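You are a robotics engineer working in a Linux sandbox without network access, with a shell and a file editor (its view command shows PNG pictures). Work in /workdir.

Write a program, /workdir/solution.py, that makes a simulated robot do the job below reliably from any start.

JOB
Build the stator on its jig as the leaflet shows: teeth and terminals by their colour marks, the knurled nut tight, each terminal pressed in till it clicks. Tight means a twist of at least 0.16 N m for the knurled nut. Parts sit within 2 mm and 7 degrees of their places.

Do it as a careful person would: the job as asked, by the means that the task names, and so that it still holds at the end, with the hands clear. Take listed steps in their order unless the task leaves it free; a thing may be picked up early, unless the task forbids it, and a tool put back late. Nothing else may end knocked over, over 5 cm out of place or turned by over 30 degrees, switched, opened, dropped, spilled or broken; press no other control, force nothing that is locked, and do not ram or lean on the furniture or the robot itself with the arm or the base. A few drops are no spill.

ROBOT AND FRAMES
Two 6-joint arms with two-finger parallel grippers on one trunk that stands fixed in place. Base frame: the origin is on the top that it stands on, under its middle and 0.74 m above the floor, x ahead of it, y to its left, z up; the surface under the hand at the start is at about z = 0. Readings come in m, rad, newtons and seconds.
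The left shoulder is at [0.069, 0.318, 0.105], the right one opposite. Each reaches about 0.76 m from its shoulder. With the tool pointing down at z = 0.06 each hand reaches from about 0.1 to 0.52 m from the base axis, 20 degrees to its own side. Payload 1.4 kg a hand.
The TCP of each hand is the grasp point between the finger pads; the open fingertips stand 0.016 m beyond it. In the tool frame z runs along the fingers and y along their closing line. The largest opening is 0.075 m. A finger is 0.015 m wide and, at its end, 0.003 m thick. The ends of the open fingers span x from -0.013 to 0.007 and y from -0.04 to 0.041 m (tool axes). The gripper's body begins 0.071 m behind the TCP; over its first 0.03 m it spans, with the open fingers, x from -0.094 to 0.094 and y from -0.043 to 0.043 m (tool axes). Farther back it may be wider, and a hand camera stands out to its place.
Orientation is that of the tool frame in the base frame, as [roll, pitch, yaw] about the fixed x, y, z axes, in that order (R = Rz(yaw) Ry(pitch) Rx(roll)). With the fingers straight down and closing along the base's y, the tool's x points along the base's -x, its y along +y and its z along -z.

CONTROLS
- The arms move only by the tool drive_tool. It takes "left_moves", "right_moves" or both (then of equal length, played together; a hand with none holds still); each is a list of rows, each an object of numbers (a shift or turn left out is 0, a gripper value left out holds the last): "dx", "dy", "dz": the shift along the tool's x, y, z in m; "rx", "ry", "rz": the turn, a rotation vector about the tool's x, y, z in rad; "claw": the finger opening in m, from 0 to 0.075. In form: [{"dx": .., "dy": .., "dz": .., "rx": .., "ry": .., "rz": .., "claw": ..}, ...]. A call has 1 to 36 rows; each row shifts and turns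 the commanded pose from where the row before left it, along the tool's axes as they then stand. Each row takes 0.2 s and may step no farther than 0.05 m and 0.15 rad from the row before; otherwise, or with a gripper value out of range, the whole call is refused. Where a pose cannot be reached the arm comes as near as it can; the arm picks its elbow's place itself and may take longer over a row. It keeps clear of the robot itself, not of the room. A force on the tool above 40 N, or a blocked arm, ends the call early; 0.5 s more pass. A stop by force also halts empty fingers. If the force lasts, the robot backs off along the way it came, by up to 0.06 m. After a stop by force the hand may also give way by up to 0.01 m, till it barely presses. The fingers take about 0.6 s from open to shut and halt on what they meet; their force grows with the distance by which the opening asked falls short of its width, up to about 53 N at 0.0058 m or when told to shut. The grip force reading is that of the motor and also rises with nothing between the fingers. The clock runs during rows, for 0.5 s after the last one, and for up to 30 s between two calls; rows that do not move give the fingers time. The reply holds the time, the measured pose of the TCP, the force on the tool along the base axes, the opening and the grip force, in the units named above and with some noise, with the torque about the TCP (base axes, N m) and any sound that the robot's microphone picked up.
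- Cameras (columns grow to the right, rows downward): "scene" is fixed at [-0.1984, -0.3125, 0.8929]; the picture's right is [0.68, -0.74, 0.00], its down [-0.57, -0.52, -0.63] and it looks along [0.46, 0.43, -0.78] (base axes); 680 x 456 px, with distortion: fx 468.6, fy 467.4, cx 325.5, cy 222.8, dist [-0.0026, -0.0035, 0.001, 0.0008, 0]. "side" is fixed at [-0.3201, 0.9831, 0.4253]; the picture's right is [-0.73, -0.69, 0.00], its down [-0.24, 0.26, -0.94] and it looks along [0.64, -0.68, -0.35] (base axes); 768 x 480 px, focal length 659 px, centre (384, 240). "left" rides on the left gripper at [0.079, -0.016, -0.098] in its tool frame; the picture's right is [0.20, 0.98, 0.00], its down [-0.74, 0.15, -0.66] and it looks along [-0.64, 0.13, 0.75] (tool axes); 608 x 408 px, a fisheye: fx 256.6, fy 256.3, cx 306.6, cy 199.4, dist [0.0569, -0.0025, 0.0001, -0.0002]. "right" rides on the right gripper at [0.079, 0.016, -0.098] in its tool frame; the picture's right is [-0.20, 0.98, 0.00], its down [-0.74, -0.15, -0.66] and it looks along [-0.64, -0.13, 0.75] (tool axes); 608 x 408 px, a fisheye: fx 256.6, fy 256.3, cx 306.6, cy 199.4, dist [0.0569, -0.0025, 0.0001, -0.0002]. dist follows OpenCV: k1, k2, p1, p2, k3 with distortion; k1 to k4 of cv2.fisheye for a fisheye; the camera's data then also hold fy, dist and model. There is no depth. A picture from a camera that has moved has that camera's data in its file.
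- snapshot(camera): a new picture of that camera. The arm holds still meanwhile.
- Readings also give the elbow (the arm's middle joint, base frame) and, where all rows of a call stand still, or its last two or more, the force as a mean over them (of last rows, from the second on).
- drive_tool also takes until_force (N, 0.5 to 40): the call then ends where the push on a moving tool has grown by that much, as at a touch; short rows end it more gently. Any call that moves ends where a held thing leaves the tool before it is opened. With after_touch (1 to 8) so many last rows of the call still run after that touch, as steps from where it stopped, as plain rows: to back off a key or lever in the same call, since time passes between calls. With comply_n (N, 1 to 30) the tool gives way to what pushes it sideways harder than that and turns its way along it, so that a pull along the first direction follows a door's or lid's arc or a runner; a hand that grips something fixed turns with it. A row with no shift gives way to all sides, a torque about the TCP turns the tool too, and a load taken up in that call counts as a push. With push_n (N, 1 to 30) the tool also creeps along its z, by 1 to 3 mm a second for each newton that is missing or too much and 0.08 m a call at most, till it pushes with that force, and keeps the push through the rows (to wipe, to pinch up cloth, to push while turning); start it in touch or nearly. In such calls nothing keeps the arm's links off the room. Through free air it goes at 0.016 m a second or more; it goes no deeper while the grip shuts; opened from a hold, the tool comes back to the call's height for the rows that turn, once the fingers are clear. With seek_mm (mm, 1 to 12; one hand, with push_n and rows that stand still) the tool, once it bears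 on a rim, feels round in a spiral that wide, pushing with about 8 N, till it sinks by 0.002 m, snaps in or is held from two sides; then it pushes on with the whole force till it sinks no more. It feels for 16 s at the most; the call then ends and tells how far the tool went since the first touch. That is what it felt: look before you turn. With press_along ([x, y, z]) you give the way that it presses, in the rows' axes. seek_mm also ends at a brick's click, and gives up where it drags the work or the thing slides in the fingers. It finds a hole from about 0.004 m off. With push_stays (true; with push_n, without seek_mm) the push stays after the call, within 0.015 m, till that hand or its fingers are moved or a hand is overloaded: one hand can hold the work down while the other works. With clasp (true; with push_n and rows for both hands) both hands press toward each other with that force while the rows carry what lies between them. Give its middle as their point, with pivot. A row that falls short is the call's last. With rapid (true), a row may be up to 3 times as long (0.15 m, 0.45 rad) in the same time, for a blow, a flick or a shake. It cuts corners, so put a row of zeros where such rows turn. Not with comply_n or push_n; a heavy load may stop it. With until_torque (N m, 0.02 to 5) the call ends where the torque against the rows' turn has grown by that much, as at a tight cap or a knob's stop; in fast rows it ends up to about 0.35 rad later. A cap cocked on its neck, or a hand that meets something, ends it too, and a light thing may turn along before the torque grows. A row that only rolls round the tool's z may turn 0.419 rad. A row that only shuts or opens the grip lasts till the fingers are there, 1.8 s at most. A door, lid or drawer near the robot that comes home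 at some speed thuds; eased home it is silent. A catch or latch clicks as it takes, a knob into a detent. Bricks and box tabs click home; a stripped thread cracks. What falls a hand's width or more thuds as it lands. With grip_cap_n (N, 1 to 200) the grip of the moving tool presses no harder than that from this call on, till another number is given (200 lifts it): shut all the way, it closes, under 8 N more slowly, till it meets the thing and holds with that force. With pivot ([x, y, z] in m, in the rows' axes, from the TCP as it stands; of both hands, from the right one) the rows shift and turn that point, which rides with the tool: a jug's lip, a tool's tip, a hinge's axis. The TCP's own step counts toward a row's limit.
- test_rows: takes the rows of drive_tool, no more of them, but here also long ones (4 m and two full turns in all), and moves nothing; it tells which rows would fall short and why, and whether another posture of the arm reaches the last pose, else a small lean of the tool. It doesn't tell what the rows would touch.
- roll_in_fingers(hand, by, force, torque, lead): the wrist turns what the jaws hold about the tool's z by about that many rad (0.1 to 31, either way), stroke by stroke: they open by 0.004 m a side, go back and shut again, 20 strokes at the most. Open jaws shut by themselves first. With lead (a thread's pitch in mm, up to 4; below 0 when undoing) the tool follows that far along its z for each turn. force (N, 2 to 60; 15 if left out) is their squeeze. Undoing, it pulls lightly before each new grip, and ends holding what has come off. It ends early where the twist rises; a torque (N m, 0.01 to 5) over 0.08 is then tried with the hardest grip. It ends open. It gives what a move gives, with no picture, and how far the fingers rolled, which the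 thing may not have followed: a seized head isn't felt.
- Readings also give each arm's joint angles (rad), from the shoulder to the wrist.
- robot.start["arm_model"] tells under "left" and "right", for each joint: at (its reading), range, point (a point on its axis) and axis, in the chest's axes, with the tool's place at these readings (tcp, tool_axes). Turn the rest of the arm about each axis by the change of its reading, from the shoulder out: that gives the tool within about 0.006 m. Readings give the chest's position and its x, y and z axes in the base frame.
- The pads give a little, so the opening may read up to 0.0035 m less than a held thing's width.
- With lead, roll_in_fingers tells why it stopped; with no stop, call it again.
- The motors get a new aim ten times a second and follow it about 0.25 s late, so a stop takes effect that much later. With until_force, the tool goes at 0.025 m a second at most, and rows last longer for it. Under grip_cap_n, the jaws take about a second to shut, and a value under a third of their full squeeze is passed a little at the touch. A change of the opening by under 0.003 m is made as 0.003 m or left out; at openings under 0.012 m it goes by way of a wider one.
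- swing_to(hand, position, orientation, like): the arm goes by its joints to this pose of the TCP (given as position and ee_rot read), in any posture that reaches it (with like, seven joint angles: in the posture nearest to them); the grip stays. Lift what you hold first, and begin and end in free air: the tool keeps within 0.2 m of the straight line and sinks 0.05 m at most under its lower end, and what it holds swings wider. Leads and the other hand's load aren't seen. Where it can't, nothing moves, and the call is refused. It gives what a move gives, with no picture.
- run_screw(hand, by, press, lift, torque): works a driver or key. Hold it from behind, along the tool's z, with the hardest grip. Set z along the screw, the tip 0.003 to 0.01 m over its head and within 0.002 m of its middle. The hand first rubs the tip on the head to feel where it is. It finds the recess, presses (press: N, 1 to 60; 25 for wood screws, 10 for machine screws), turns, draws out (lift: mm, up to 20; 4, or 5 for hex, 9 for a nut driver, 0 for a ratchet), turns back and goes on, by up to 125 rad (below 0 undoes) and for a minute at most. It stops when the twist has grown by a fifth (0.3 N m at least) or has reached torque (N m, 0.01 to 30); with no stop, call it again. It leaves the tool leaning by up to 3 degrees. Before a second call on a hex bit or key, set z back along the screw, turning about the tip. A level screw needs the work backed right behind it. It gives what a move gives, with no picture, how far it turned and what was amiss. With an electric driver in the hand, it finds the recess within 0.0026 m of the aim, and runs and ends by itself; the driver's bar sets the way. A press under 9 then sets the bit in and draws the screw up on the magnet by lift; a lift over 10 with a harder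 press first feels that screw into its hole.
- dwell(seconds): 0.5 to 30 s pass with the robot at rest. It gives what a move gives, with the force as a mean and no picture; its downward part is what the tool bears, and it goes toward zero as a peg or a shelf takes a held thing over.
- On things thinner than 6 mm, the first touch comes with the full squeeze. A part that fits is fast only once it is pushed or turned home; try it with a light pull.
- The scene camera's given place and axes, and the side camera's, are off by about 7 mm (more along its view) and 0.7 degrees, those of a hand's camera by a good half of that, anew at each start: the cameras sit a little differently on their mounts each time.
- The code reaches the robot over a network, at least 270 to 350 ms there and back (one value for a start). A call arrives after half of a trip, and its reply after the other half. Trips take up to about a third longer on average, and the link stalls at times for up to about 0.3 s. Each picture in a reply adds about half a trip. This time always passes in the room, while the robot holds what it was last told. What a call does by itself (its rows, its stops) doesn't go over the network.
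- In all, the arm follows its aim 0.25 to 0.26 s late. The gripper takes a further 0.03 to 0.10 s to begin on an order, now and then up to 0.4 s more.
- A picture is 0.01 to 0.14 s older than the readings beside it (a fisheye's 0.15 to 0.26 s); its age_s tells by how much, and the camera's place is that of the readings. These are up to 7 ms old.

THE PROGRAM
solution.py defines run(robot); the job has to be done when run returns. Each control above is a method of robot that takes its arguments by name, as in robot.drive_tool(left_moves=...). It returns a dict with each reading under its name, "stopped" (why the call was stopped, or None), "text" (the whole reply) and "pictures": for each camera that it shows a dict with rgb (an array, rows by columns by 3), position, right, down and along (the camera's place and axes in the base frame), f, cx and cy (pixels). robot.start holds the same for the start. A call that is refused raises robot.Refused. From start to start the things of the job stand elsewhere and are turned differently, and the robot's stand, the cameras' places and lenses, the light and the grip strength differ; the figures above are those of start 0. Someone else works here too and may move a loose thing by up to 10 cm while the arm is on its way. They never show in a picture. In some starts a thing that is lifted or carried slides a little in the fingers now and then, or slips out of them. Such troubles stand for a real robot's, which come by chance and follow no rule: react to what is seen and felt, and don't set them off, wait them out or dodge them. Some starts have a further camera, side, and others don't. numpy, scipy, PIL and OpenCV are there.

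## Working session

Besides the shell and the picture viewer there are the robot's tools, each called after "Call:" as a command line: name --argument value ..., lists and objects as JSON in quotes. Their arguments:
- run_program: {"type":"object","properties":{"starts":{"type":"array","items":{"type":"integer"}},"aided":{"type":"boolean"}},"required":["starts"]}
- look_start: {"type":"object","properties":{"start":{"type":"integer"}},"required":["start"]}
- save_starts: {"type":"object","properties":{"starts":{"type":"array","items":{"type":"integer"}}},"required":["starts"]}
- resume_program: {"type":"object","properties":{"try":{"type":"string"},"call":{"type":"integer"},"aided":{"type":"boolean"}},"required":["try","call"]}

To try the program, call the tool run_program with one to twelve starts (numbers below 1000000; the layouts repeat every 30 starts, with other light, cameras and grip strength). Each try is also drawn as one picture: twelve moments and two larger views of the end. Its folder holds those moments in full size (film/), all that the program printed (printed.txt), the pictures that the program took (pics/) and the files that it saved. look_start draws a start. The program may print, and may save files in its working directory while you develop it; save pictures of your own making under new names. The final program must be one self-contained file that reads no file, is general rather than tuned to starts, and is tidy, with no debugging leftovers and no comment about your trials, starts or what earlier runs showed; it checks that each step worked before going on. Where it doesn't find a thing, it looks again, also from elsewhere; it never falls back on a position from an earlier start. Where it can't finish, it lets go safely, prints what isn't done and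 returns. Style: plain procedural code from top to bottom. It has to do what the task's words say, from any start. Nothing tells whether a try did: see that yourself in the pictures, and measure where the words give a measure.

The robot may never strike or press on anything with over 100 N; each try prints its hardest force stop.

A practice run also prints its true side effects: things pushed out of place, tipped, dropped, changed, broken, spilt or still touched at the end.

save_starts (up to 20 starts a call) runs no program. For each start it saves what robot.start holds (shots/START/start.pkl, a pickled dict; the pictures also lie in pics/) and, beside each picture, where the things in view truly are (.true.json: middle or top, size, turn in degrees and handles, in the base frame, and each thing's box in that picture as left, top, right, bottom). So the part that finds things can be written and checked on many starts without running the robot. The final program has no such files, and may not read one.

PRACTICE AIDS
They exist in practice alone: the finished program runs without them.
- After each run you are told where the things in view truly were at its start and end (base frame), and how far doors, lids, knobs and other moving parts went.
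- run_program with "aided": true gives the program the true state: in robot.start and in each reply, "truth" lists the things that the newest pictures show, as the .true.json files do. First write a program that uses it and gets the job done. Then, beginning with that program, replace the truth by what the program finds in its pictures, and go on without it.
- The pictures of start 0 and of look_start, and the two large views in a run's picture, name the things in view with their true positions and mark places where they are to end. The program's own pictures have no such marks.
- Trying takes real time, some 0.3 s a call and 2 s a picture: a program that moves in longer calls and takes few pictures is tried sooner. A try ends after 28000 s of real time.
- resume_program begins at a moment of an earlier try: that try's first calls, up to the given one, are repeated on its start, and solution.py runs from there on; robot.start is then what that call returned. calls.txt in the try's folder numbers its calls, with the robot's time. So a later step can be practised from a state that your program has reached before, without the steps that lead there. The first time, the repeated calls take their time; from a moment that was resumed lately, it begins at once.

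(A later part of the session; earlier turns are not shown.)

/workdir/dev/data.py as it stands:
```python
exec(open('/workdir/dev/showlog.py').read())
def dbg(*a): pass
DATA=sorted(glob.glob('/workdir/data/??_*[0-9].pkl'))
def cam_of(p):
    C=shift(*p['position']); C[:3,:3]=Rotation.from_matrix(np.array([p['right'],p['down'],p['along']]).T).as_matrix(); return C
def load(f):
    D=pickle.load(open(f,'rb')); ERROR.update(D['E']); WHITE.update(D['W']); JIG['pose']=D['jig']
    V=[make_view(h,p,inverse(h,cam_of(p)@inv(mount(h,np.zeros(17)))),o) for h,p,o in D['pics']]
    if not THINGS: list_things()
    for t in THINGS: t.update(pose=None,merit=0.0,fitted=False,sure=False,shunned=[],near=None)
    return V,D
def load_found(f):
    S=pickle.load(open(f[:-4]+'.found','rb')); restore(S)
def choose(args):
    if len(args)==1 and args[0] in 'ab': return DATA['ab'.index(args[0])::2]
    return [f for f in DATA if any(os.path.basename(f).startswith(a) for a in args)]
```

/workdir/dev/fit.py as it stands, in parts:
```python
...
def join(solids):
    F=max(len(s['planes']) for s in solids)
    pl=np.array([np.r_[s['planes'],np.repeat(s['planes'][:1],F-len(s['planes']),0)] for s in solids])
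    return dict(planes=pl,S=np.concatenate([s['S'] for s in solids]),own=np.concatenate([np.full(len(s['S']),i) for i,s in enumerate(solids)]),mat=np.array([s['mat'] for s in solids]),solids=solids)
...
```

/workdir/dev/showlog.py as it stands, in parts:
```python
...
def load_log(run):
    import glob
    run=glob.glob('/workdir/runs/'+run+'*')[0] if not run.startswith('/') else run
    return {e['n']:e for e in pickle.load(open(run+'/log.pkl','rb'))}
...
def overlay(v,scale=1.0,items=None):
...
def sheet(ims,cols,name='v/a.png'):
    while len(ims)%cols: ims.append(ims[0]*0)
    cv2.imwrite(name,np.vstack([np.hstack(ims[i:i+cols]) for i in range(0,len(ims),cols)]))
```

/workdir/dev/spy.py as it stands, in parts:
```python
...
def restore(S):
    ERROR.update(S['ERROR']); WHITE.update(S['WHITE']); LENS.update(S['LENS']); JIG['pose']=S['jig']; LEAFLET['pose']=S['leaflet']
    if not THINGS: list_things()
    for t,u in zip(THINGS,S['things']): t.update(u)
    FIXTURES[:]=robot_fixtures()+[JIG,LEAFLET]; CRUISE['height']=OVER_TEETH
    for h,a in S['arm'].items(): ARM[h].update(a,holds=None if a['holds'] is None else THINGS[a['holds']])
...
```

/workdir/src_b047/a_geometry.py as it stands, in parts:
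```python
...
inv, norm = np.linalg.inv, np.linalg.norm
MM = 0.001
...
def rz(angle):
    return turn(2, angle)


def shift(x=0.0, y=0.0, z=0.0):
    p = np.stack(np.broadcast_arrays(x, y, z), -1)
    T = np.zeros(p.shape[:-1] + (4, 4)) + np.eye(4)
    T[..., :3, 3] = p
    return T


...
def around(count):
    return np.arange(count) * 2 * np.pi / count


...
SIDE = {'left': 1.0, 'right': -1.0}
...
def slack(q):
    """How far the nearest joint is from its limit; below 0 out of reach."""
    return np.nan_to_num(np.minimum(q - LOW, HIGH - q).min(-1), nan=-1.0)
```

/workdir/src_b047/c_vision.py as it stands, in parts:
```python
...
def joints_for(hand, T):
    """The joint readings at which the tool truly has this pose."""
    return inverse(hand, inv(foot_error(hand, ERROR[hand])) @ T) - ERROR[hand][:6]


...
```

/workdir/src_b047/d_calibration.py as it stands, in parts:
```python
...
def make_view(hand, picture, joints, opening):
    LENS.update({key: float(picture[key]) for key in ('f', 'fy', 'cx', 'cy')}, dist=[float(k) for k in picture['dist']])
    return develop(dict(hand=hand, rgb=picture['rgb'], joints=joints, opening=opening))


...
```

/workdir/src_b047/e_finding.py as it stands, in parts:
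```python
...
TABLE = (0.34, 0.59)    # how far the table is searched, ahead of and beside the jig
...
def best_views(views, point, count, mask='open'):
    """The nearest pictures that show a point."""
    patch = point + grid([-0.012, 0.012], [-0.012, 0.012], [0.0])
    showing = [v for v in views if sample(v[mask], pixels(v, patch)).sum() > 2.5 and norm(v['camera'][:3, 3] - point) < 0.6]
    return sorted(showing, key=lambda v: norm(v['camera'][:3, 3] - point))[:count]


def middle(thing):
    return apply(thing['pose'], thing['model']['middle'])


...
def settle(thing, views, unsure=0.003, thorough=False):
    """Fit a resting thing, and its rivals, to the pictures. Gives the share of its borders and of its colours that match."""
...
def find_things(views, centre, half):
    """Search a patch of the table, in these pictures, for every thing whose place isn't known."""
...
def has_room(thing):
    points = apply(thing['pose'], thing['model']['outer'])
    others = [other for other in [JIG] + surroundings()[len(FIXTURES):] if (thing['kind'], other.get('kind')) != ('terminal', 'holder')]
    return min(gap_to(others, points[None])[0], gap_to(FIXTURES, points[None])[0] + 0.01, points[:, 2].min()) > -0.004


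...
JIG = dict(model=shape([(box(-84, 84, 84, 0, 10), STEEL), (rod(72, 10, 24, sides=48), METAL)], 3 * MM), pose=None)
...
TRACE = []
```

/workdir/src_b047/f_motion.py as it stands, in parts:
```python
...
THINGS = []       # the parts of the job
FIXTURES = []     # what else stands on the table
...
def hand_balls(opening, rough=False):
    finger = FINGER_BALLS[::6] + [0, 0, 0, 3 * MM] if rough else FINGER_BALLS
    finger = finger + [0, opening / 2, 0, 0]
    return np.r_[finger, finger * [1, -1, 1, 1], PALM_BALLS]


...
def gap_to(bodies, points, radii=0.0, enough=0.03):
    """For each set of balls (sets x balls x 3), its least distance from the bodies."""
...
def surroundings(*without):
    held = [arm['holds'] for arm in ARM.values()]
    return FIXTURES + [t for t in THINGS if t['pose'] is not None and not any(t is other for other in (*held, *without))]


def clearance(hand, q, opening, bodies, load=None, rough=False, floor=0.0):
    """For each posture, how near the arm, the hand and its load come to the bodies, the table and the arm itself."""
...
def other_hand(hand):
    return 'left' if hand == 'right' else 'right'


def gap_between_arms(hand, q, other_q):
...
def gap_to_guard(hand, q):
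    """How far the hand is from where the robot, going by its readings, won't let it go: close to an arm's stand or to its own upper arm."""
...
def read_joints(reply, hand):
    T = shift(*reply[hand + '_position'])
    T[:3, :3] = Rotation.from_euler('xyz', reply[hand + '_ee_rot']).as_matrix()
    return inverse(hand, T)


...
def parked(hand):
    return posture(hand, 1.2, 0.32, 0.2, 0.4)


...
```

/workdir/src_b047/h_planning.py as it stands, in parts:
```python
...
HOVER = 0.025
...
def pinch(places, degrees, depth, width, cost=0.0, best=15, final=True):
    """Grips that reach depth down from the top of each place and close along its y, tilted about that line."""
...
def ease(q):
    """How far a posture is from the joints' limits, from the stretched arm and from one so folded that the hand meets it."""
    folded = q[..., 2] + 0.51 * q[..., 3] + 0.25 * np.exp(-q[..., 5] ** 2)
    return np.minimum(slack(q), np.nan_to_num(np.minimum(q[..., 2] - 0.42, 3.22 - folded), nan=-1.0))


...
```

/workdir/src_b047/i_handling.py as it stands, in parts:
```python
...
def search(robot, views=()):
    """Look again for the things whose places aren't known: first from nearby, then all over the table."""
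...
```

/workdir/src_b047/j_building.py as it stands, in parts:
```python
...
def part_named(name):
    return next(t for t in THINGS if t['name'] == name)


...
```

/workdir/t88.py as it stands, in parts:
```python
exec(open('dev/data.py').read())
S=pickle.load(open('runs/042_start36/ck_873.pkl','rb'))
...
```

```bash
cd /workdir && n=$(grep -n "fitted sleeve" runs/047_start77/debug.txt | head -1 | cut -d: -f1); tail -n +$n runs/047_start77/debug.txt | grep -v travel | cut -c1-230 | head -70
```

```text
[469] == checkpoint fitted sleeve t 865.0
[469] CORNERED mandrel None
[469] nudges [] 0
[469] MISHAP there is no way to take the mandrel
[479] search [('mandrel', array([-0.077,  0.277,  0.029]), np.float64(0.61))]
[482] rivals [0.1  0.1  0.02 0.01 0.15 0.03 0.02 0.01 0.02 0.15 0.01 0.01] [0.02 0.02 0.02 0.02 0.03 0.07 0.05 0.09 0.08 0.01 0.02 0.04]
[482] inspect mandrel 0.146 0.029 (0.1 23.0 13.5 | 81.3 -0.0 0.0) T[0.155,0.318,0.041]86/0
[482] MISHAP the mandrel isn't where it was seen
[493] search [('mandrel', array([-0.041,  0.095,  0.029]), np.float64(0.67))]
[496] rivals [0.02 0.   0.   0.   0.01 0.   0.   0.   0.   0.03 0.03 0.01] [0.02 0.06 0.04 0.03 0.03 0.03 0.02 0.04 0.04 0.03 0.03 0.03]
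[496] inspect mandrel 0.029 0.03 (-1.1 -21.5 25.5 | -94.9 -0.1 0.0) T[0.155,0.318,0.041]86/0
[496] MISHAP the mandrel isn't where it was seen
[507] search [('mandrel', array([-0.124, -0.107,  0.029]), np.float64(0.52))]
[508]   call drive_tool right {} t 1002.3 F [0.0, -0.4, -0.6] w 0.045 {'right hand out of reach, approached as far as the arm can': "row 14 (row 14: the arm would meet the robot's body; short by 0.013 m and 0.07 rad)"}
[512] rivals [0.1  0.03 0.05 0.03 0.12 0.04 0.06 0.08 0.06 0.04 0.03 0.05] [0.36 0.44 0.51 0.44 0.43 0.49 0.45 0.44 0.54 0.42 0.54 0.5 ]
[512] inspect mandrel 0.121 0.43 (-3.4 2.9 45.3 | -179.9 0.0 -0.0) T[0.155,0.318,0.041]86/0
[512] MISHAP the mandrel isn't where it was seen
[514]   call drive_tool right {} t 1014.1 F [-1.7, 0.3, -0.4] w 0.045 {'right hand out of reach, approached as far as the arm can': "row 7 (row 7: the arm would meet the robot's body; short by 0.024 m and 0.105 rad)"}
[515]   call drive_tool right {} t 1015.2 F [-0.1, 0.5, -0.4] w 0.045 {'right hand out of reach, approached as far as the arm can': "row 1 (row 1: the arm would meet the robot's body; short by 0.042 m and 0.087 rad)"}
[528] search [('mandrel', array([ 0.061, -0.303,  0.03 ]), np.float64(0.7))]
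[528] CORNERED mandrel None
[528] nudges [] 0
[528] MISHAP there is no way to take the mandrel
[538] search [('mandrel', array([ 0.238, -0.151,  0.042]), np.float64(0.64))]
[540] rivals [0.24 0.27 0.11 0.09 0.24 0.1  0.08 0.33 0.09 0.1  0.1  0.1 ] [0.98 0.98 0.87 0.98 0.99 0.93 0.88 0.99 0.99 0.98 0.94 0.98]
[540] inspect mandrel 0.328 0.989 (-2.9 18.3 22.2 | 90.0 -0.3 -0.0) T[0.155,0.318,0.041]86/0
[542] rivals [0.24 0.22 0.12 0.12 0.19 0.13 0.16 0.11 0.13 0.19 0.12 0.12] [0.83 0.89 0.78 0.87 0.9  0.87 0.81 0.79 0.84 0.87 0.81 0.81]
[542] inspect mandrel 0.222 0.895 (-2.9 0.4 51.1 | -179.8 0.1 -0.8) T[0.155,0.318,0.041]86/0
[542] PLAN right mandrel [ 0.232 -0.148  0.048] lying 196 2.4 [ 0.278 -0.455  0.029]
[543]   call test_rows right {} t None F None w None {'every row is in reach': ''}
[544]   call test_rows right {} t None F None w None {'every row is in reach': ''}
[546] inspect mandrel 0.205 0.678 (0.1 4.3 3.6 | 0.1 -0.1 -0.0) T[0.155,0.318,0.041]86/0
[547]    home [-0.6 -0.9 -2. ]
[548]    home [-0.1 -0.2  0.5]
[549] inspect mandrel 0.173 0.767 (0.1 0.1 -1.6 | -0.5 -0.3 -0.1) T[0.155,0.318,0.041]86/0
[549] MISHAP the mandrel isn't where it was seen
[560] search [('mandrel', array([ 0.063, -0.221,  0.03 ]), np.float64(0.67))]
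[564] rivals [0.26 0.42 0.08 0.09 0.37 0.14 0.11 0.43 0.11 0.14 0.14 0.1 ] [0.84 0.87 0.88 0.84 0.86 0.85 0.74 0.85 0.87 0.68 0.8  0.88]
[564] inspect mandrel 0.419 0.874 (-7.4 -30.4 39.4 | -88.9 0.1 -0.1) T[0.155,0.318,0.041]86/0
[566] rivals [0.24 0.11 0.08 0.22 0.1  0.11 0.23 0.14 0.09 0.3  0.08 0.1 ] [0.81 0.75 0.8  0.84 0.76 0.75 0.83 0.78 0.81 0.88 0.7  0.8 ]
[566] inspect mandrel 0.301 0.877 (-0.4 25.5 22.8 | 90.1 -0.5 -0.2) T[0.155,0.318,0.041]86/0
[566] CORNERED mandrel 8.525
[566] nudges [] 0
[566] PLAN left mandrel [ 0.056 -0.236  0.038] lying 199 8.5 [0.295 0.382 0.029]
[567]   call test_rows left {} t None F None w None {'left hand would fall short': "row 10, 12 (row 10: the arm would meet the robot's body; short by 0.007 m and 0.017 rad; no clear posture reaches the last pose from here)"}
[567] MISHAP the left arm would meet the robot, carrying the mandrel that way
[568] CORNERED mandrel 11.519
[568] nudges [] 0
[568] PLAN left mandrel [ 0.056 -0.236  0.038] lying 199 11.5 [0.295 0.382 0.029]
[569]   call test_rows left {} t None F None w None {'left hand would fall short': "row 10, 12 (row 10: the arm would meet the robot's body; short by 0.005 m and 0.017 rad; no clear posture reaches the last pose from here)"}
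[569] MISHAP the left arm would meet the robot, carrying the mandrel that way
[570] CORNERED mandrel 11.519
[570] nudges [] 0
[570] PLAN left mandrel [ 0.056 -0.236  0.038] lying 199 11.5 [0.295 0.382 0.029]
[571]   call test_rows left {} t None F None w None {'left hand would fall short': "row 10, 12 (row 10: the arm would meet the robot's body; short by 0.004 m and 0.0 rad; no clear posture reaches the last pose from here)"}
[571] MISHAP the left arm would meet the robot, carrying the mandrel that way
[571] CORNERED mandrel 11.519
[571] nudges [] 0
[571] PLAN left mandrel [ 0.056 -0.236  0.038] lying 199 11.5 [0.295 0.382 0.029]
[572]   call test_rows left {} t None F None w None {'left hand would fall short': "row 10, 12 (row 10: the arm would meet the robot's body; short by 0.004 m and 0.0 rad; no clear posture reaches the last pose from here)"}
[572] MISHAP the left arm would meet the robot, carrying the mandrel that way
[572] CORNERED mandrel 11.519
[572] nudges [] 0
[572] PLAN left mandrel [ 0.056 -0.236  0.038] lying 199 11.5 [0.295 0.382 0.029]
[573]   call test_rows left {} t None F None w None {'left hand would fall short': "row 10, 12 (row 10: the arm would meet the robot's body; short by 0.004 m and 0.0 rad; no clear posture reaches the last pose from here)"}
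[573] MISHAP the left arm would meet the robot, carrying the mandrel that way
[573] CORNERED mandrel 11.519
[573] nudges [] 0
[573] PLAN left mandrel [ 0.056 -0.236  0.038] lying 199 11.5 [0.295 0.382 0.029]
[574]   call test_rows left {} t None F None w None {'left hand would fall short': "row 10, 12 (row 10: the arm would meet the robot's body; short by 0.004 m and 0.0 rad; no clear posture reaches the last pose from here)"}
```

```bash
cd /workdir && export OMP_NUM_THREADS=1 OPENBLAS_NUM_THREADS=1; sed -n '/^def mandrel/,/^def terminal/p;/^def nut/,/^$/p' src/b_models.py; cat > t89.py <<'EOF'
exec(open('dev/data.py').read())
S=pickle.load(open('runs/047_start77/ck_469.pkl','rb')); restore(S)
t=part_named('mandrel'); print(t['pose'][:3,3])
for u in THINGS:
    if not u['fitted'] and u['pose'] is not None: print(u['name'],middle(u).round(3))
others=surroundings(t)
for name,top,depth,width in (('boss',0.0645,0.011,0.0228),('stud',0.0897,0.014,0.008),('body',0.051,0.02,0.0586)):
    G=pinch(shift(z=top)@rz(around(24)),np.arange(-70,75,5),depth,width)
    T=np.array([g['tool'] for g in G]); tilt=np.resize(np.arange(-70,75,5),len(T)); ang=np.repeat(np.degrees(around(24)),29)
    own=np.array([gap_to([dict(model=t['model'],pose=inv(tool))],b[None,:,:3],b[:,3])[0] for tool in T for b in [np.r_[hand_balls(width+3*MM),hand_balls(min(0.075,width+0.015))]]])
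    for hand in SIDE:
        q=joints_for(hand,shift(z=np.array([HOVER,0]))[:,None]@t['pose']@T); e=ease(q).min(0); ok=np.nonzero(e>-0.03)[0]
        rows=[]
        for i in ok:
            rows.append((round(min(e[i],gap_to_guard(hand,q[:,i]).min()*5),3),tilt[i],ang[i].round(),e[i].round(2),slack(q[:,i]).min().round(2),'own',own[i].round(4),'guard',gap_to_guard(hand,q[:,i]).min().round(3),'arms',gap_between_arms(hand,q[:,i],parked(other_hand(hand))).min().round(3),'clear',clearance(hand,q[:,i],width+0.012,others,floor=-0.006).min().round(3)))
        print(name,hand,len(ok))
        for r in sorted(rows,key=lambda r:-r[0])[:7]: print('   ',*r)
EOF
python3 t89.py
```

```text
def mandrel():
    model = part([(lathe([(26.3, 0), (29.3, 3), (29.3, 50.5), (28.3, 51.5)]), STEEL),
                  (lathe([(11.4, 51.5), (11.4, 63.5), (10.4, 64.5)], sides=24), METAL), (rod(3.5, 64.5, 82, sides=12), METAL)], 2 * MM)
    return dict(model, middle=np.array([0, 0, 0.026]))


SOCKETS = {colour: rz(np.radians(angle)) @ shift(0.035) for colour, angle in ((RED, 180), (YELLOW, -60), (BLUE, 60))}


def board():
    sockets = [(rod(6.75, 2, 11.5, *T[:2, 3] / MM, 20), colour) for colour, T in SOCKETS.items()]
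    return part([(rod(46.7, 0, 2, sides=48), GREEN), (rod(18.1, 2, 15.3), DARK)] + sockets)


def nut():
def nut():
    return part([(lathe([(13.4, 4.5), (14.6, 5.7), (14.6, 19.2), (13.4, 20.4)], sides=32), BRASS), (rod(11.2, 0, 4.5), STEEL)])
    return part([(lathe([(13.4, 4.5), (14.6, 5.7), (14.6, 19.2), (13.4, 20.4)], sides=32), BRASS), (rod(11.2, 0, 4.5), STEEL)])



def terminal(colour):
[ 0.0403  0.3593 -0.0005]
red terminal [ 0.418 -0.332  0.007]
yellow terminal [ 0.371 -0.275  0.007]
blue terminal [ 0.184 -0.326  0.009]
mandrel [0.04  0.359 0.025]
board [ 0.434 -0.105  0.008]
nut [ 0.435 -0.223  0.01 ]
tray [0.258 0.224 0.006]
tray [ 0.254 -0.178  0.009]
holder [ 0.264 -0.342  0.009]
boss left 0
boss right 24
    -0.048 60 135.0 0.12 0.51 own 0.0016 guard -0.01 arms -0.115 clear -0.038
    -0.049 65 135.0 0.4 0.78 own 0.0016 guard -0.01 arms -0.111 clear -0.045
    -0.058 70 135.0 0.57 0.76 own 0.0016 guard -0.012 arms -0.105 clear -0.051
    -0.069 50 105.0 0.11 0.49 own 0.0016 guard -0.014 arms -0.103 clear -0.033
    -0.079 65 75.0 0.68 1.07 own 0.0016 guard -0.016 arms -0.08 clear -0.044
    -0.079 70 75.0 0.81 1.09 own 0.0016 guard -0.016 arms -0.075 clear -0.042
    -0.079 50 90.0 0.1 0.49 own 0.0016 guard -0.016 arms -0.095 clear -0.035
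stud left 0
stud right 20
    0.023 60 75.0 0.41 0.79 own 0.002 guard 0.005 arms -0.083 clear -0.03
    0.021 55 75.0 0.07 0.45 own 0.0022 guard 0.004 arms -0.086 clear -0.029
    0.02 70 60.0 0.48 0.8 own 0.0021 guard 0.004 arms -0.068 clear -0.026
    0.018 65 60.0 0.26 0.65 own 0.0022 guard 0.004 arms -0.071 clear -0.024
    0.012 65 75.0 0.6 0.99 own 0.0024 guard 0.002 arms -0.081 clear -0.033
    -0.011 55 90.0 0.32 0.71 own 0.0021 guard -0.002 arms -0.095 clear -0.027
    -0.014 65 135.0 0.28 0.67 own 0.0024 guard -0.003 arms -0.114 clear -0.032
body left 0
body right 24
    -0.139 60 135.0 0.22 0.6 own 0.0016 guard -0.028 arms -0.112 clear -0.06
    -0.149 65 135.0 0.45 0.81 own 0.0016 guard -0.03 arms -0.117 clear -0.054
    -0.159 70 135.0 0.61 0.77 own 0.0016 guard -0.032 arms -0.117 clear -0.049
    -0.164 50 90.0 0.21 0.59 own 0.0016 guard -0.033 arms -0.09 clear -0.05
    -0.169 50 105.0 0.21 0.59 own 0.0015 guard -0.034 arms -0.095 clear -0.05
    -0.172 55 75.0 0.33 0.72 own 0.0015 guard -0.034 arms -0.084 clear -0.052
    -0.173 60 75.0 0.55 0.94 own 0.0016 guard -0.035 arms -0.084 clear -0.049
```

```bash
cd /workdir && cat > t90.py <<'EOF'
import glob,re
for f in sorted(glob.glob('runs/0[34]*/debug.txt')):
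    L=open(f).read().split('\n')
    for i,l in enumerate(L):
        if 'PLAN' in l and ' nut ' in l and 'FINAL' in l:
            out=[]; 
            for m in L[i+1:i+90]:
                if 'PLAN' in m or 'checkpoint' in m: break
                if '] board' in m and not any('SITS' in o for o in out): last=re.sub(r'mandrel\S+ \S+ \S+ ','',m.split('board',1)[1])
                if ' rim ' in m: out+=[re.sub(r'.*\| \S+ \S+ \S+ ','',last), 'rim'+re.search(r'\((.*?)\|',m).group(1)]
                if '   at ' in m: out.append('AT '+re.search(r'\((.*?)\|',m).group(1)+m.split(')')[-1])
                if 'SITS' in m: out.append('SITS '+m.split()[3]+' '+m.split()[-1]); break
            if out: print(f[5:-10],' ; '.join(out)[:330])
EOF
python3 t90.py; grep -h "inspect mandrel" runs/04[0-7]*/debug.txt | grep -v 0.155,0.318 | cut -d' ' -f4,5 | tr '\n' ';'
```

```text
034_start31 board[0.29, 0.226, 0.084]-90/0 nut[0.288, 0.226, 0.142]137/89 ; rim-0.6 0.4 -2.4  ; AT 0.5 0.5 2.9  [1.0, -1.2, 3.8] ; SITS 0.017 T[0.109,0.295,0.015]44/90
034_start38 board[0.29, 0.026, 0.084]-90/0 nut[0.289, 0.025, 0.136]49/2 ; rim-0.9 0.2 -5.5  ; AT 0.6 -0.6 -2.1  [0.2, 2.5, 1.2] ; SITS 0.513 T[0.289,0.026,0.109]49/0
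034_start40 board[0.288, 0.224, 0.084]-90/0 nut[0.287, 0.226, 0.134]54/2 ; rim-1.1 -0.3 -4.6  ; AT -0.4 0.2 -1.3  [2.3, -0.4, 1.8] ; SITS 0.46 T[0.289,0.224,0.109]54/0
038_start39 board[0.289, 0.225, 0.084]-91/0 nut[0.288, 0.225, 0.135]77/6 ; rim0.1 -0.0 -0.3  ; board[0.289, 0.225, 0.084]-91/0 nut[0.288, 0.225, 0.135]77/6 ; rim2.3 0.9 -0.7  ; board[0.289, 0.225, 0.084]-91/0 nut[0.288, 0.225, 0.135]77/6 ; rim2.4 2.2 -0.7  ; board[0.289, 0.225, 0.084]-91/0 nut[0.29, 0.224, 0.124]77/7 ; rim1.1 -0.2 -1.9  ; A
038_start47 board[0.29, 0.026, 0.084]-90/0 nut[0.29, 0.026, 0.135]51/2 ; rim0.8 3.7 -1.5  ; board[0.29, 0.026, 0.084]-90/0 nut[0.29, 0.026, 0.135]51/2 ; rim1.2 -2.4 -3.8  ; AT -1.0 -0.9 -1.4  [6.1, 5.0, 3.7] ; SITS 0.513 T[0.289,0.025,0.109]51/0
038_start50 board[0.291, 0.125, 0.084]-90/0 nut[0.291, 0.124, 0.136]-42/1 ; rim-0.1 0.6 -2.5  ; AT -0.4 -1.1 -1.1  [0.2, -0.3, -0.6] ; SITS 0.659 T[0.291,0.125,0.109]-42/0
042_start36 board[0.24, -0.225, 0.084]-90/0 nut[0.238, -0.225, 0.138]-22/3 ; rim-0.8 0.3 -3.5  ; AT -0.5 0.6 2.6  [1.7, 1.5, 4.2] ; SITS 0.033 T[0.193,-0.297,0.024]-33/58
042_start36 board[0.241, -0.225, 0.084]-91/0 nut[0.238, -0.227, 0.136]-7/4 ; rim0.1 -2.0 -3.3  ; AT 1.8 0.2 -2.3  [1.2, 0.4, -0.2] ; SITS 0.56 T[0.241,-0.226,0.109]-7/0
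042_start39 board[0.29, 0.225, 0.084]-91/0 nut[0.289, 0.225, 0.135]68/3 ; rim0.3 -0.7 -2.9  ; AT 0.9 0.1 -1.4  [2.3, -0.7, 1.2] ; SITS 0.596 T[0.291,0.225,0.109]68/0
042_start55 board[0.29, 0.226, 0.084]-90/0 nut[0.289, 0.225, 0.137]-119/3 ; rim0.5 -0.1 -2.6  ; AT 0.6 1.0 -2.4  [1.4, 0.3, 2.9] ; SITS 0.663 T[0.289,0.226,0.109]-119/0
042_start61 board[0.291, 0.224, 0.084]-90/0 nut[0.29, 0.223, 0.136]-131/3 ; rim0.8 -0.4 -2.0  ; AT -0.4 1.4 -1.3  [1.8, -0.2, 2.2] ; SITS 0.536 T[0.29,0.224,0.109]-131/0
042_start76 board[0.29, 0.224, 0.084]-90/0 nut[0.29, 0.225, 0.135]174/1 ; rim-0.6 -0.2 -3.1  ; AT -0.9 -0.6 -2.9  [2.1, -0.3, -0.5] ; SITS 0.368 T[0.29,0.224,0.109]175/0
042_start80 board[0.29, 0.125, 0.084]-90/0 nut[0.289, 0.123, 0.136]-19/0 ; rim-0.2 1.0 -2.7  ; AT -0.2 -0.2 -1.2  [2.1, 0.2, 0.5] ; SITS 0.425 T[0.29,0.125,0.109]-18/0
047_start32 board[0.29, 0.025, 0.084]-90/0 nut[0.292, 0.024, 0.137]-175/3 ; rim0.3 -0.4 -2.6  ; AT 0.1 0.7 2.2  [1.1, -1.5, 1.0] ; SITS 0.6 T[0.29,0.025,0.109]-175/0
047_start45 board[0.289, -0.176, 0.084]-90/0 nut[0.287, -0.174, 0.136]-22/3 ; rim-0.2 0.4 -3.7  ; AT -0.6 -0.5 -2.5  [2.2, 0.3, 1.3] ; SITS 0.447 T[0.289,-0.175,0.109]-22/0
047_start49 board[0.291, -0.175, 0.084]-90/0 nut[0.29, -0.174, 0.136]173/2 ; rim0.5 0.4 -3.7  ; AT -0.1 0.3 -2.0  [0.6, -0.9, 1.9] ; SITS 0.325 T[0.29,-0.174,0.109]173/0
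047_start56 board[0.289, 0.225, 0.084]-90/0 nut[0.291, 0.226, 0.136]12/2 ; rim0.7 1.1 -2.8  ; AT 0.6 -0.2 -1.9  [1.6, 0.3, 0.5] ; SITS 0.341 T[0.289,0.225,0.109]13/0
047_start98 board[0.291, 0.025, 0.084]-90/0 nut[0.29, 0.027, 0.137]54/2 ; rim0.1 0.3 -3.4  ; AT 0.4 0.8 2.6  [1.4, 2.8, 4.0] ; SITS 0.064 T[0.268,0.057,0.089]10/180
0.409 0.908;0.301 0.957;0.369 0.965;0.266 0.967;0.396 0.902;0.383 0.849;0.425 0.868;0.316 0.967;0.35 0.97;0.253 0.943;0.303 0.889;0.32 0.943;0.371 0.976;0.32 0.951;0.383 0.98;0.319 0.974;0.3 0.974;0.287 0.9;0.437 0.98;0.312 0.974;0.271 0.761;0.308 0.888;0.278 0.943;
```

```bash
cd /workdir && export OMP_NUM_THREADS=1 OPENBLAS_NUM_THREADS=1; cat t53.py; cat > t91.py <<'EOF'
exec(open('dev/data.py').read())
L=load_log('047_start77'); S=pickle.load(open(sorted(glob.glob('runs/047_start77/ck_*.pkl'),key=lambda f:int(f.split('_')[-1][:-4]))[0],'rb'))
print(S['n'])
V=[]
for n,e in L.items():
    if n<=S['n']:
        restore(S); h=e['h']; V.append(make_view(h,e['pic'],read_joints(e['r'],h),e['r'][h+'_grip_width']))
t=part_named('mandrel'); print(middle(t),t['merit']); 
t['pose']=None; TRACE.clear()
find_things(V,JIG['pose'][:2,3],TABLE)
for x in TRACE: print(x)
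t['pose']=shift(0.155,0.318,0)
near=best_views(V,middle(t),6)
print(settle(t,near,0.005),middle(t),has_room(t),gap_to(FIXTURES,middle(t)[None,None]))
ims=[overlay(v,1.0,[(t['model'],t['pose'])]) for v in near]
sheet(ims,3)
EOF
python3 t91.py
```

```text
exec(open('dev/data.py').read())
for f in choose(sys.argv[1:]):
    V,D=load(f); jig=JIG['pose']; t0=time.process_time()
    LEAFLET['pose']=find_leaflet(V,jig); FIXTURES[:]=robot_fixtures()+[JIG,LEAFLET]
    find_things(V,jig[:2,3],TABLE); dt=time.process_time()-t0
    pickle.dump(state(),open(f[:-4]+'.found','wb'))
    def same(t): return [u for u in THINGS if u['pose'] is not None and all(w in t['name'] for w in u['name'].split())]
    T=[t for t in D['truth'] if any(k in t['name'] for k in ('tooth','sleeve','mandrel','board','nut','terminal'))]
    A=np.array([t['centre'] for t in T if same(t)]); B=np.array([min((middle(u) for u in same(t)),key=lambda p:norm(p-t['centre'])) for t in T if same(t)])
    x=least_squares(lambda x:(apply(shift(x[0],x[1])@rz(x[2]),A)-B)[:,:2].ravel(),np.zeros(3),loss='cauchy',f_scale=0.003).x; X=shift(*x[:2])@rz(x[2])
    print(os.path.basename(f)[:-4],round(dt),'s missing',[t['name'] for t in THINGS if t['pose'] is None],'low',[(t['name'],round(float(t['merit']),2)) for t in THINGS if t['merit']<0.6 and t['pose'] is not None and t['kind'] not in FLAT],
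          [(t['name'],middle(t).round(3).tolist(),is_upright(t['pose']),round(float(t['merit']),2)) for t in THINGS if t['kind']=='terminal' and t['pose'] is not None and middle(t)[2]>0.011])
    for t in T:
        c=apply(X,np.array(t['centre'])); u=min(same(t),key=lambda u:norm(middle(u)-c),default=None)
        if u is None or norm(middle(u)-c)>0.008: print('   BAD',t['name'],c.round(3),t['tilt'],u and middle(u).round(3)); continue
        P=u['pose']; dy=(np.degrees(np.arctan2(P[1,0],P[0,0])-x[2])-t['yaw']+180)%360-180
        if 'tooth' in t['name'] and not t['tilt'] and abs(dy)>5: print('   YAW',t['name'],t['centre'],dy)
    if os.environ.get('V'):
        for r in TRACE:
            if os.environ['V'] in r[0]: print('     ',r[0],r[1].round(3),round(r[2],2),round(r[3],2),r[4],r[5],round(r[6]))
    TRACE.clear()
76
[0.0403 0.3593 0.0255] 0.6037264993107373
('mandrel', array([0.1384, 0.3114, 0.0252]), np.float64(0.5386685237240173), np.float64(0.13539852613748188), np.True_, 5, np.float64(-10.10676073604868))
('mandrel', array([ 0.0594, -0.2511,  0.026 ]), np.float64(0.8938006129040355), np.float64(0.12346169532298742), np.True_, 5, np.float64(4.6335966188159965))
('mandrel', array([0.0648, 0.3735, 0.0262]), np.float64(0.858330780352312), np.float64(0.13634162064274863), np.True_, 3, np.float64(-39.54718921968642))
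('mandrel', array([0.067 , 0.2564, 0.0267]), np.float64(0.9056201904162532), np.float64(0.12970204511038977), np.False_, 5, np.float64(0.78223458804217))
('mandrel', array([ 0.0573, -0.3634,  0.0262]), np.float64(0.9020311281093883), np.float64(0.15921358757324983), np.True_, 2, np.float64(0.148205783431758))
('mandrel', array([0.3291, 0.4425, 0.0262]), np.float64(0.664781342324936), np.float64(0.10926607335992375), np.True_, 1, np.float64(-10.10733140725051))
('mandrel', array([0.1296, 0.1649, 0.0262]), np.float64(0.7361383756165429), np.float64(0.10869218677136486), np.True_, 3, np.float64(-3.3808178224166974))
('mandrel', array([0.0403, 0.3593, 0.0255]), np.float64(0.9539637314719295), np.float64(0.22214100672196543), np.True_, 2, np.float64(-5.839444978975137))
('mandrel', array([ 0.2506, -0.1551,  0.0431]), np.float64(0.9500108352017194), np.float64(0.17347550343188758), np.True_, 5, np.float64(2.195294290783006))
('mandrel', array([0.2422, 0.1951, 0.04  ]), np.float64(0.9534316929445342), np.float64(0.16107791728435983), np.True_, 5, np.float64(49.828797050805406))
('mandrel', array([-0.0415, -0.3216,  0.029 ]), np.float64(0.7413859287441618), np.float64(0.14710993964036007), np.True_, 3, np.float64(81.29486378946295))
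('mandrel', array([-0.0517, -0.5713,  0.0298]), np.float64(0.23970011997755572), np.float64(0.14799107635702957), np.True_, 1, np.float64(-94.79944021722278))
('mandrel', array([0.222 , 0.6452, 0.0281]), np.float64(0.9094013582645967), np.float64(0.17466987970370632), np.True_, 5, np.float64(-157.91284622668977))
('mandrel', array([0.1999, 0.6449, 0.0286]), np.float64(0.9639883731170024), np.float64(0.15882847159575145), np.True_, 4, np.float64(-145.41300672658798))
('mandrel', array([0.37  , 0.4431, 0.0291]), np.float64(0.5229912322323061), np.float64(0.16240249860631817), np.True_, 2, np.float64(-52.905835121879186))
('mandrel', array([0.3419, 0.4496, 0.029 ]), np.float64(0.5411684084833048), np.float64(0.20889855563833312), np.True_, 3, np.float64(-98.81290987148192))
(np.float64(0.5041154578956832), np.float64(0.5180465145925709)) [0.1537 0.3188 0.0275] True [0.03]
```

View /workdir/v/a.png

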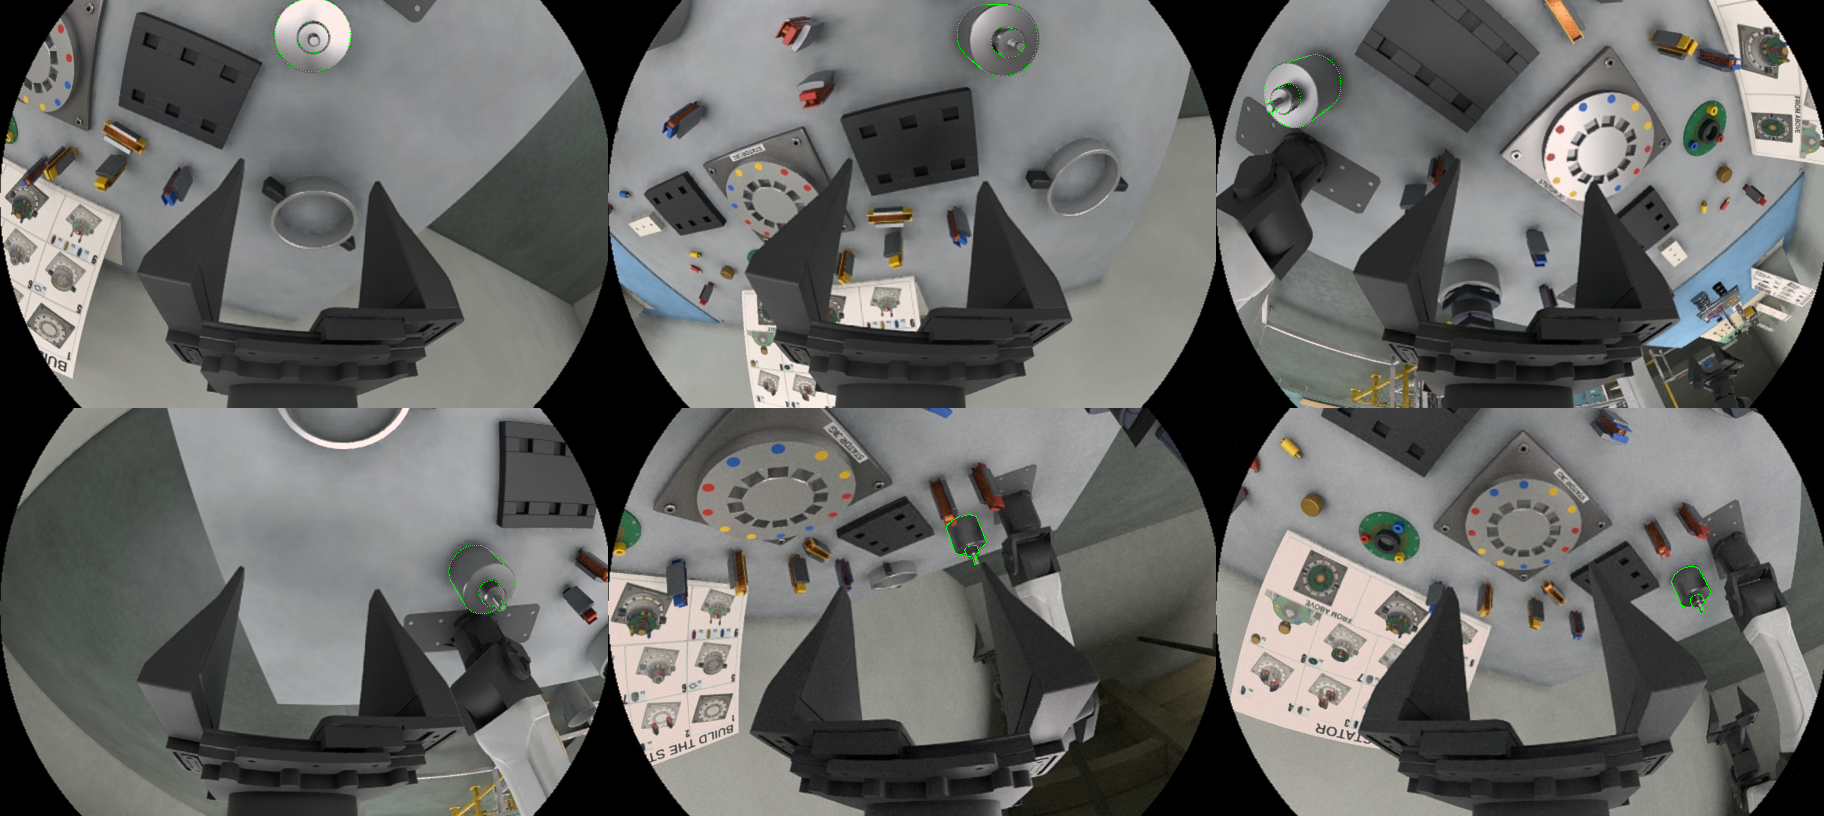

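```bash
cd /workdir && n=$(grep -n "fitted blue terminal" runs/047_start49/debug.txt | head -1 | cut -d: -f1); tail -n +$n runs/047_start49/debug.txt | grep -E 'PLAN|MISHAP|inspect|NUDGE|search|shut|checkpoint|CORNERED|meet|grip off' | cut -c1-170 | head -80
```

```text
[869] == checkpoint fitted blue terminal t 1680.1
[871] inspect yellow terminal 0.76 0.968 (1.8 -1.8 0.4 | 0.0 -0.0 -0.0) 
[873] inspect yellow terminal 0.708 0.978 (-1.4 0.1 -0.5 | -0.1 -0.0 -0.0) 
[873] PLAN right yellow terminal [ 0.159 -0.374  0.006] lying 22 3.7 [ 0.22  -0.528  0.006]
[877] inspect yellow terminal 0.73 0.976 (2.1 0.9 0.2 | -0.2 -0.0 -0.0) 
[882] inspect yellow terminal 0.778 0.981 (-0.5 0.3 0.2 | 0.5 0.0 0.0) 
[882] grip off (-1.3 0.3 3.5 | -0.2 0.3 0.3)
[883] shut 0.029 0.035 59.4
[884] MISHAP the fingers missed the yellow terminal
[887] inspect yellow terminal 0.734 0.978 (-0.8 -2.1 2.8 | 0.7 0.0 -0.0) 
[889] inspect yellow terminal 0.689 0.983 (-1.0 0.2 -0.4 | 0.1 -0.1 -0.0) 
[889] PLAN right yellow terminal [ 0.157 -0.376  0.006] lying 22 5.3 [ 0.22  -0.528  0.006]
[893] inspect yellow terminal 0.747 0.976 (2.9 -0.2 1.0 | -0.7 -0.0 0.0) 
[898] inspect yellow terminal 0.753 0.98 (-0.8 0.4 0.2 | 0.1 0.0 0.0) 
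[898] grip off (-1.7 -0.3 3.6 | 0.0 0.1 -0.1)
[899] shut 0.029 0.035 58.3
[900] MISHAP the fingers missed the yellow terminal
[903] inspect yellow terminal 0.746 0.977 (0.1 2.2 2.3 | -1.0 0.0 -0.0) 
[905] inspect yellow terminal 0.714 0.982 (-2.0 0.3 -0.6 | -0.0 -0.1 -0.0) 
[905] CORNERED yellow terminal 6.133
[906] NUDGE right yellow terminal [ 0.157 -0.38   0.006] [-0.033 -0.079  0.   ] [-0.47  0.   -0.88]
[908] inspect yellow terminal 0.754 0.976 (0.5 -1.0 1.7 | -0.4 0.1 -0.0) 
[923] search [('yellow terminal', array([ 0.132, -0.448,  0.006]), np.float64(1.07))]
[925] inspect yellow terminal 0.696 0.969 (0.4 -1.9 1.3 | 0.0 0.1 -0.0) 
[927] inspect yellow terminal 0.596 0.978 (-2.6 0.2 -0.4 | 0.2 -0.1 -0.0) 
[927] PLAN right yellow terminal [ 0.131 -0.447  0.008] lying 8 2.3 [ 0.236 -0.5    0.006]
[931] inspect yellow terminal 0.625 0.98 (2.8 1.8 0.1 | -0.7 0.1 -0.0) 
[938] inspect yellow terminal 0.539 0.98 (-0.7 0.6 0.5 | 1.0 0.1 0.0) 
[938] grip off (-0.4 -0.2 -0.3 | 0.4 0.2 1.2)
[939] shut 0.011 0.012 58.9
[952] inspect yellow terminal 0.586 0.979 (-0.3 -0.3 1.0 | -0.8 0.1 0.0) 
[952] PLAN right yellow terminal [ 0.221 -0.51   0.004] lying 0 1.2 FINAL
[956] inspect yellow terminal 0.646 0.978 (-1.7 -1.6 -2.6 | -0.1 -0.2 0.0) 
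[963] inspect yellow terminal 0.555 0.957 (-0.0 -0.3 0.6 | 0.2 0.1 0.0) 
[963] grip off (0.2 1.0 -0.8 | 0.2 0.0 0.5)
[964] shut 0.011 0.012 59.2
[983] == checkpoint fitted yellow terminal t 1893.7
[985] inspect red terminal 0.654 0.952 (1.9 -1.7 0.9 | 1.0 0.1 0.0) 
[987] inspect red terminal 0.544 0.921 (-2.9 0.4 -0.8 | -0.2 0.1 0.0) 
[987] PLAN right red terminal [ 0.218 -0.558  0.006] lying 0 1.2 FINAL
[991] inspect red terminal 0.522 0.855 (0.4 0.5 0.3 | 0.3 0.0 0.0) 
[998] inspect red terminal 0.196 0.46 (-0.2 -0.5 -0.8 | -0.4 -0.0 -0.0) 
[998] MISHAP the red terminal isn't where it was seen
[1007] search [('red terminal', array([ 0.219, -0.559,  0.005]), np.float64(0.92))]
[1009] inspect red terminal 0.695 0.973 (2.7 1.8 1.3 | 1.3 0.0 -0.0) 
[1011] inspect red terminal 0.608 0.958 (-2.7 -2.3 0.1 | -0.3 0.1 -0.1) 
[1011] PLAN right red terminal [ 0.217 -0.559  0.005] lying 2 2.4 FINAL
[1015] inspect red terminal 0.499 0.756 (-0.7 -0.5 -2.9 | 0.0 -0.0 -0.0) 
[1022] inspect red terminal 0.231 0.517 (-0.0 -0.4 -0.3 | -1.7 -0.1 -0.0) 
[1022] MISHAP the red terminal isn't where it was seen
[1031] search [('red terminal', array([ 0.219, -0.56 ,  0.005]), np.float64(0.95))]
[1033] inspect red terminal 0.71 0.97 (2.7 1.4 1.5 | 0.7 0.0 -0.0) 
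[1035] inspect red terminal 0.681 0.96 (-1.1 -1.0 0.1 | -0.1 0.1 -0.0) 
[1035] PLAN right red terminal [ 0.217 -0.56   0.003] lying 7 2.8 [ 0.179 -0.539  0.006]
[1039] inspect red terminal 0.655 0.924 (0.5 -1.2 0.6 | -0.3 0.0 -0.0) 
[1045] inspect red terminal 0.24 0.834 (-1.2 0.3 0.3 | -0.0 -0.1 -0.0) 
[1045] grip off (-0.0 -1.0 0.7 | 0.2 -0.1 -0.2)
[1046] shut 0.011 0.012 58.5
[1059] inspect red terminal 0.624 0.918 (0.2 1.2 -0.0 | -1.4 -0.0 -0.0) 
[1059] PLAN right red terminal [ 0.162 -0.542  0.004] lying 0 1.3 FINAL
[1063] inspect red terminal 0.582 0.873 (-1.2 -0.5 -3.8 | 0.4 0.1 0.0) 
[1070] inspect red terminal 0.288 0.44 (-0.2 0.5 0.2 | 1.0 0.1 -0.0) 
[1070] MISHAP the red terminal isn't where it was seen
[1081] search [('red terminal', array([ 0.163, -0.542,  0.005]), np.float64(0.93))]
[1083] inspect red terminal 0.694 0.952 (1.8 -0.7 3.0 | 1.1 0.0 0.0) 
[1085] inspect red terminal 0.522 0.908 (-3.3 -0.2 -0.9 | -0.3 0.2 0.0) 
[1085] PLAN right red terminal [ 0.161 -0.541  0.007] lying 2 2.4 FINAL
[1089] inspect red terminal 0.493 0.863 (1.1 0.7 -3.7 | 0.1 -0.0 -0.0) 
[1096] inspect red terminal 0.281 0.399 (0.1 3.3 -0.6 | 6.9 -0.3 0.0) 
[1096] MISHAP the red terminal isn't where it was seen
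[1107] search [('red terminal', array([ 0.163, -0.542,  0.005]), np.float64(0.9))]
[1109] inspect red terminal 0.715 0.957 (2.5 -1.1 1.3 | 0.5 0.0 -0.0) 
[1111] inspect red terminal 0.523 0.893 (-3.9 -0.9 -0.9 | -0.5 -0.1 0.0) 
[1111] PLAN right red terminal [ 0.163 -0.54   0.006] lying 16 2.6 [ 0.196 -0.525  0.006]
[1115] inspect red terminal 0.591 0.928 (4.4 1.5 -2.2 | 0.4 0.0 0.0) 
[1122] inspect red terminal 0.392 0.942 (-0.7 -0.2 0.0 | 0.1 -0.0 0.0) 
[1122] grip off (0.8 1.3 1.6 | -0.0 0.0 -0.1)
[1123] shut 0.011 0.012 59.1
[1136] inspect red terminal 0.638 0.942 (1.9 -0.4 0.5 | -1.2 -0.0 -0.0) 
[1136] PLAN right red terminal [ 0.205 -0.51   0.002] lying 0 1.9 FINAL
```

```bash
cd /workdir && for r in 98 77 45 56 49; do echo == $r; grep -B3 -A2 -E "MISHAP (the blue tooth isn|the fingers don|there is no way to take the mandrel|the sleeve|the blue terminal isn|the fingers missed the blue)" runs/047_start$r/debug.txt | grep -vE 'travel|home|rivals|call' | cut -c1-150 | head -16; done; grep -E "mandrel" runs/047_start98/debug.txt | grep -E "search|PLAN|inspect|NUDGE"| cut -c1-150
```

```text
== 98
[455] inspect blue tooth 0.129 0.55 (-2.1 1.8 -0.2 | 5.2 7.4 -3.5) T[0.313,-0.083,0.017]-89/86
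[455] MISHAP the blue tooth isn't where it was seen
--
[481] down 0.009 [-0.0008 -0.0009 -0.0079] [-0.2, -0.5, 1.2]
[483] inspect blue tooth 0.315 0.859 (-1.9 -0.1 0.5 | -0.7 1.7 -0.0) T[0.313,-0.083,0.017]-89/86
[483] grip off (-4.1 -0.6 -5.4 | -0.3 -1.9 -0.5)
[483] MISHAP the fingers don't get round the blue tooth
[484] PLAN right blue tooth [ 0.294 -0.089  0.019] lying 35 3.6 [ 0.25  -0.479  0.   ]
--
[582] inspect mandrel 0.271 0.761 (9.9 5.4 60.0 | -179.2 -0.0 -0.2) T[0.066,0.143,0.041]32/0
[582] CORNERED mandrel None
[582] nudges [] 0
[582] MISHAP there is no way to take the mandrel
== 77
[430] inspect sleeve 0.116 0.565 (-1.7 -3.6 7.4 | 0.1 -0.1 -0.9) T[0.438,0.489,0.015]-100/0
[430] MISHAP the sleeve isn't where it was seen
--
[469] == checkpoint fitted sleeve t 865.0
[469] CORNERED mandrel None
[469] nudges [] 0
[469] MISHAP there is no way to take the mandrel
--
[528] search [('mandrel', array([ 0.061, -0.303,  0.03 ]), np.float64(0.7))]
[528] CORNERED mandrel None
[528] nudges [] 0
[528] MISHAP there is no way to take the mandrel
== 45
[698] inspect blue terminal 0.0 0.0 (-0.0 0.0 0.0 | 0.0 -0.0 -0.0) 
[698] MISHAP the blue terminal isn't where it was seen
== 56
[383] inspect blue tooth 0.045 0.13 (2.5 4.1 0.2 | 0.0 -0.0 -66.9) T[0.397,0.374,0.011]-64/90
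[383] MISHAP the blue tooth isn't where it was seen
--
[830] down 0.0 [ 0.0009 -0.003   0.0045] [0.3, -0.8, 1.0]
[832] inspect blue terminal 0.619 0.976 (-0.2 -0.9 -0.5 | 0.3 0.1 -0.0) 
[832] grip off (8.8 4.9 9.2 | -1.2 1.4 0.7)
[832] MISHAP the fingers don't get round the blue terminal
[833] PLAN right blue terminal [ 0.337 -0.092  0.01 ] lying 7 2.3 [ 0.206 -0.002  0.006]
== 49
[487] inspect blue tooth 0.244 0.726 (-1.0 -4.4 1.4 | -4.8 2.3 -0.7) T[0.181,-0.056,0.011]-75/90
[487] grip off (-0.6 -0.8 -1.1 | 2.7 2.4 4.2)
[488] shut 0.017 0.025 58.6
[489] MISHAP the fingers missed the blue tooth
--
[513] down 0.003 [ 0.0006 -0.002   0.0015] [0.2, 0.7, 1.7]
[518] inspect blue tooth 0.11 0.236 (2.5 -13.1 -3.9 | -0.0 -0.0 163.2) T[0.158,-0.544,0.011]148/90
[518] MISHAP the blue tooth isn't where it was seen
[86] search [('mandrel', False, 0.0)]
[120] search [('mandrel', array([0.051, 0.235, 0.028]), np.float64(0.61))]
[582] inspect mandrel 0.271 0.761 (9.9 5.4 60.0 | -179.2 -0.0 -0.2) T[0.066,0.143,0.041]32/0
[594] search [('mandrel', array([0.05 , 0.144, 0.027]), np.float64(0.63))]
[594] PLAN left mandrel [0.05  0.144 0.027] up 11 1.1 FINAL
[599] inspect mandrel 0.308 0.888 (-0.8 -1.0 2.9 | 0.1 0.1 -2.2) T[0.066,0.143,0.041]32/0
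[603] inspect mandrel 0.278 0.943 (0.7 -0.4 -0.3 | 0.1 0.1 0.9) T[0.066,0.143,0.041]32/0
```

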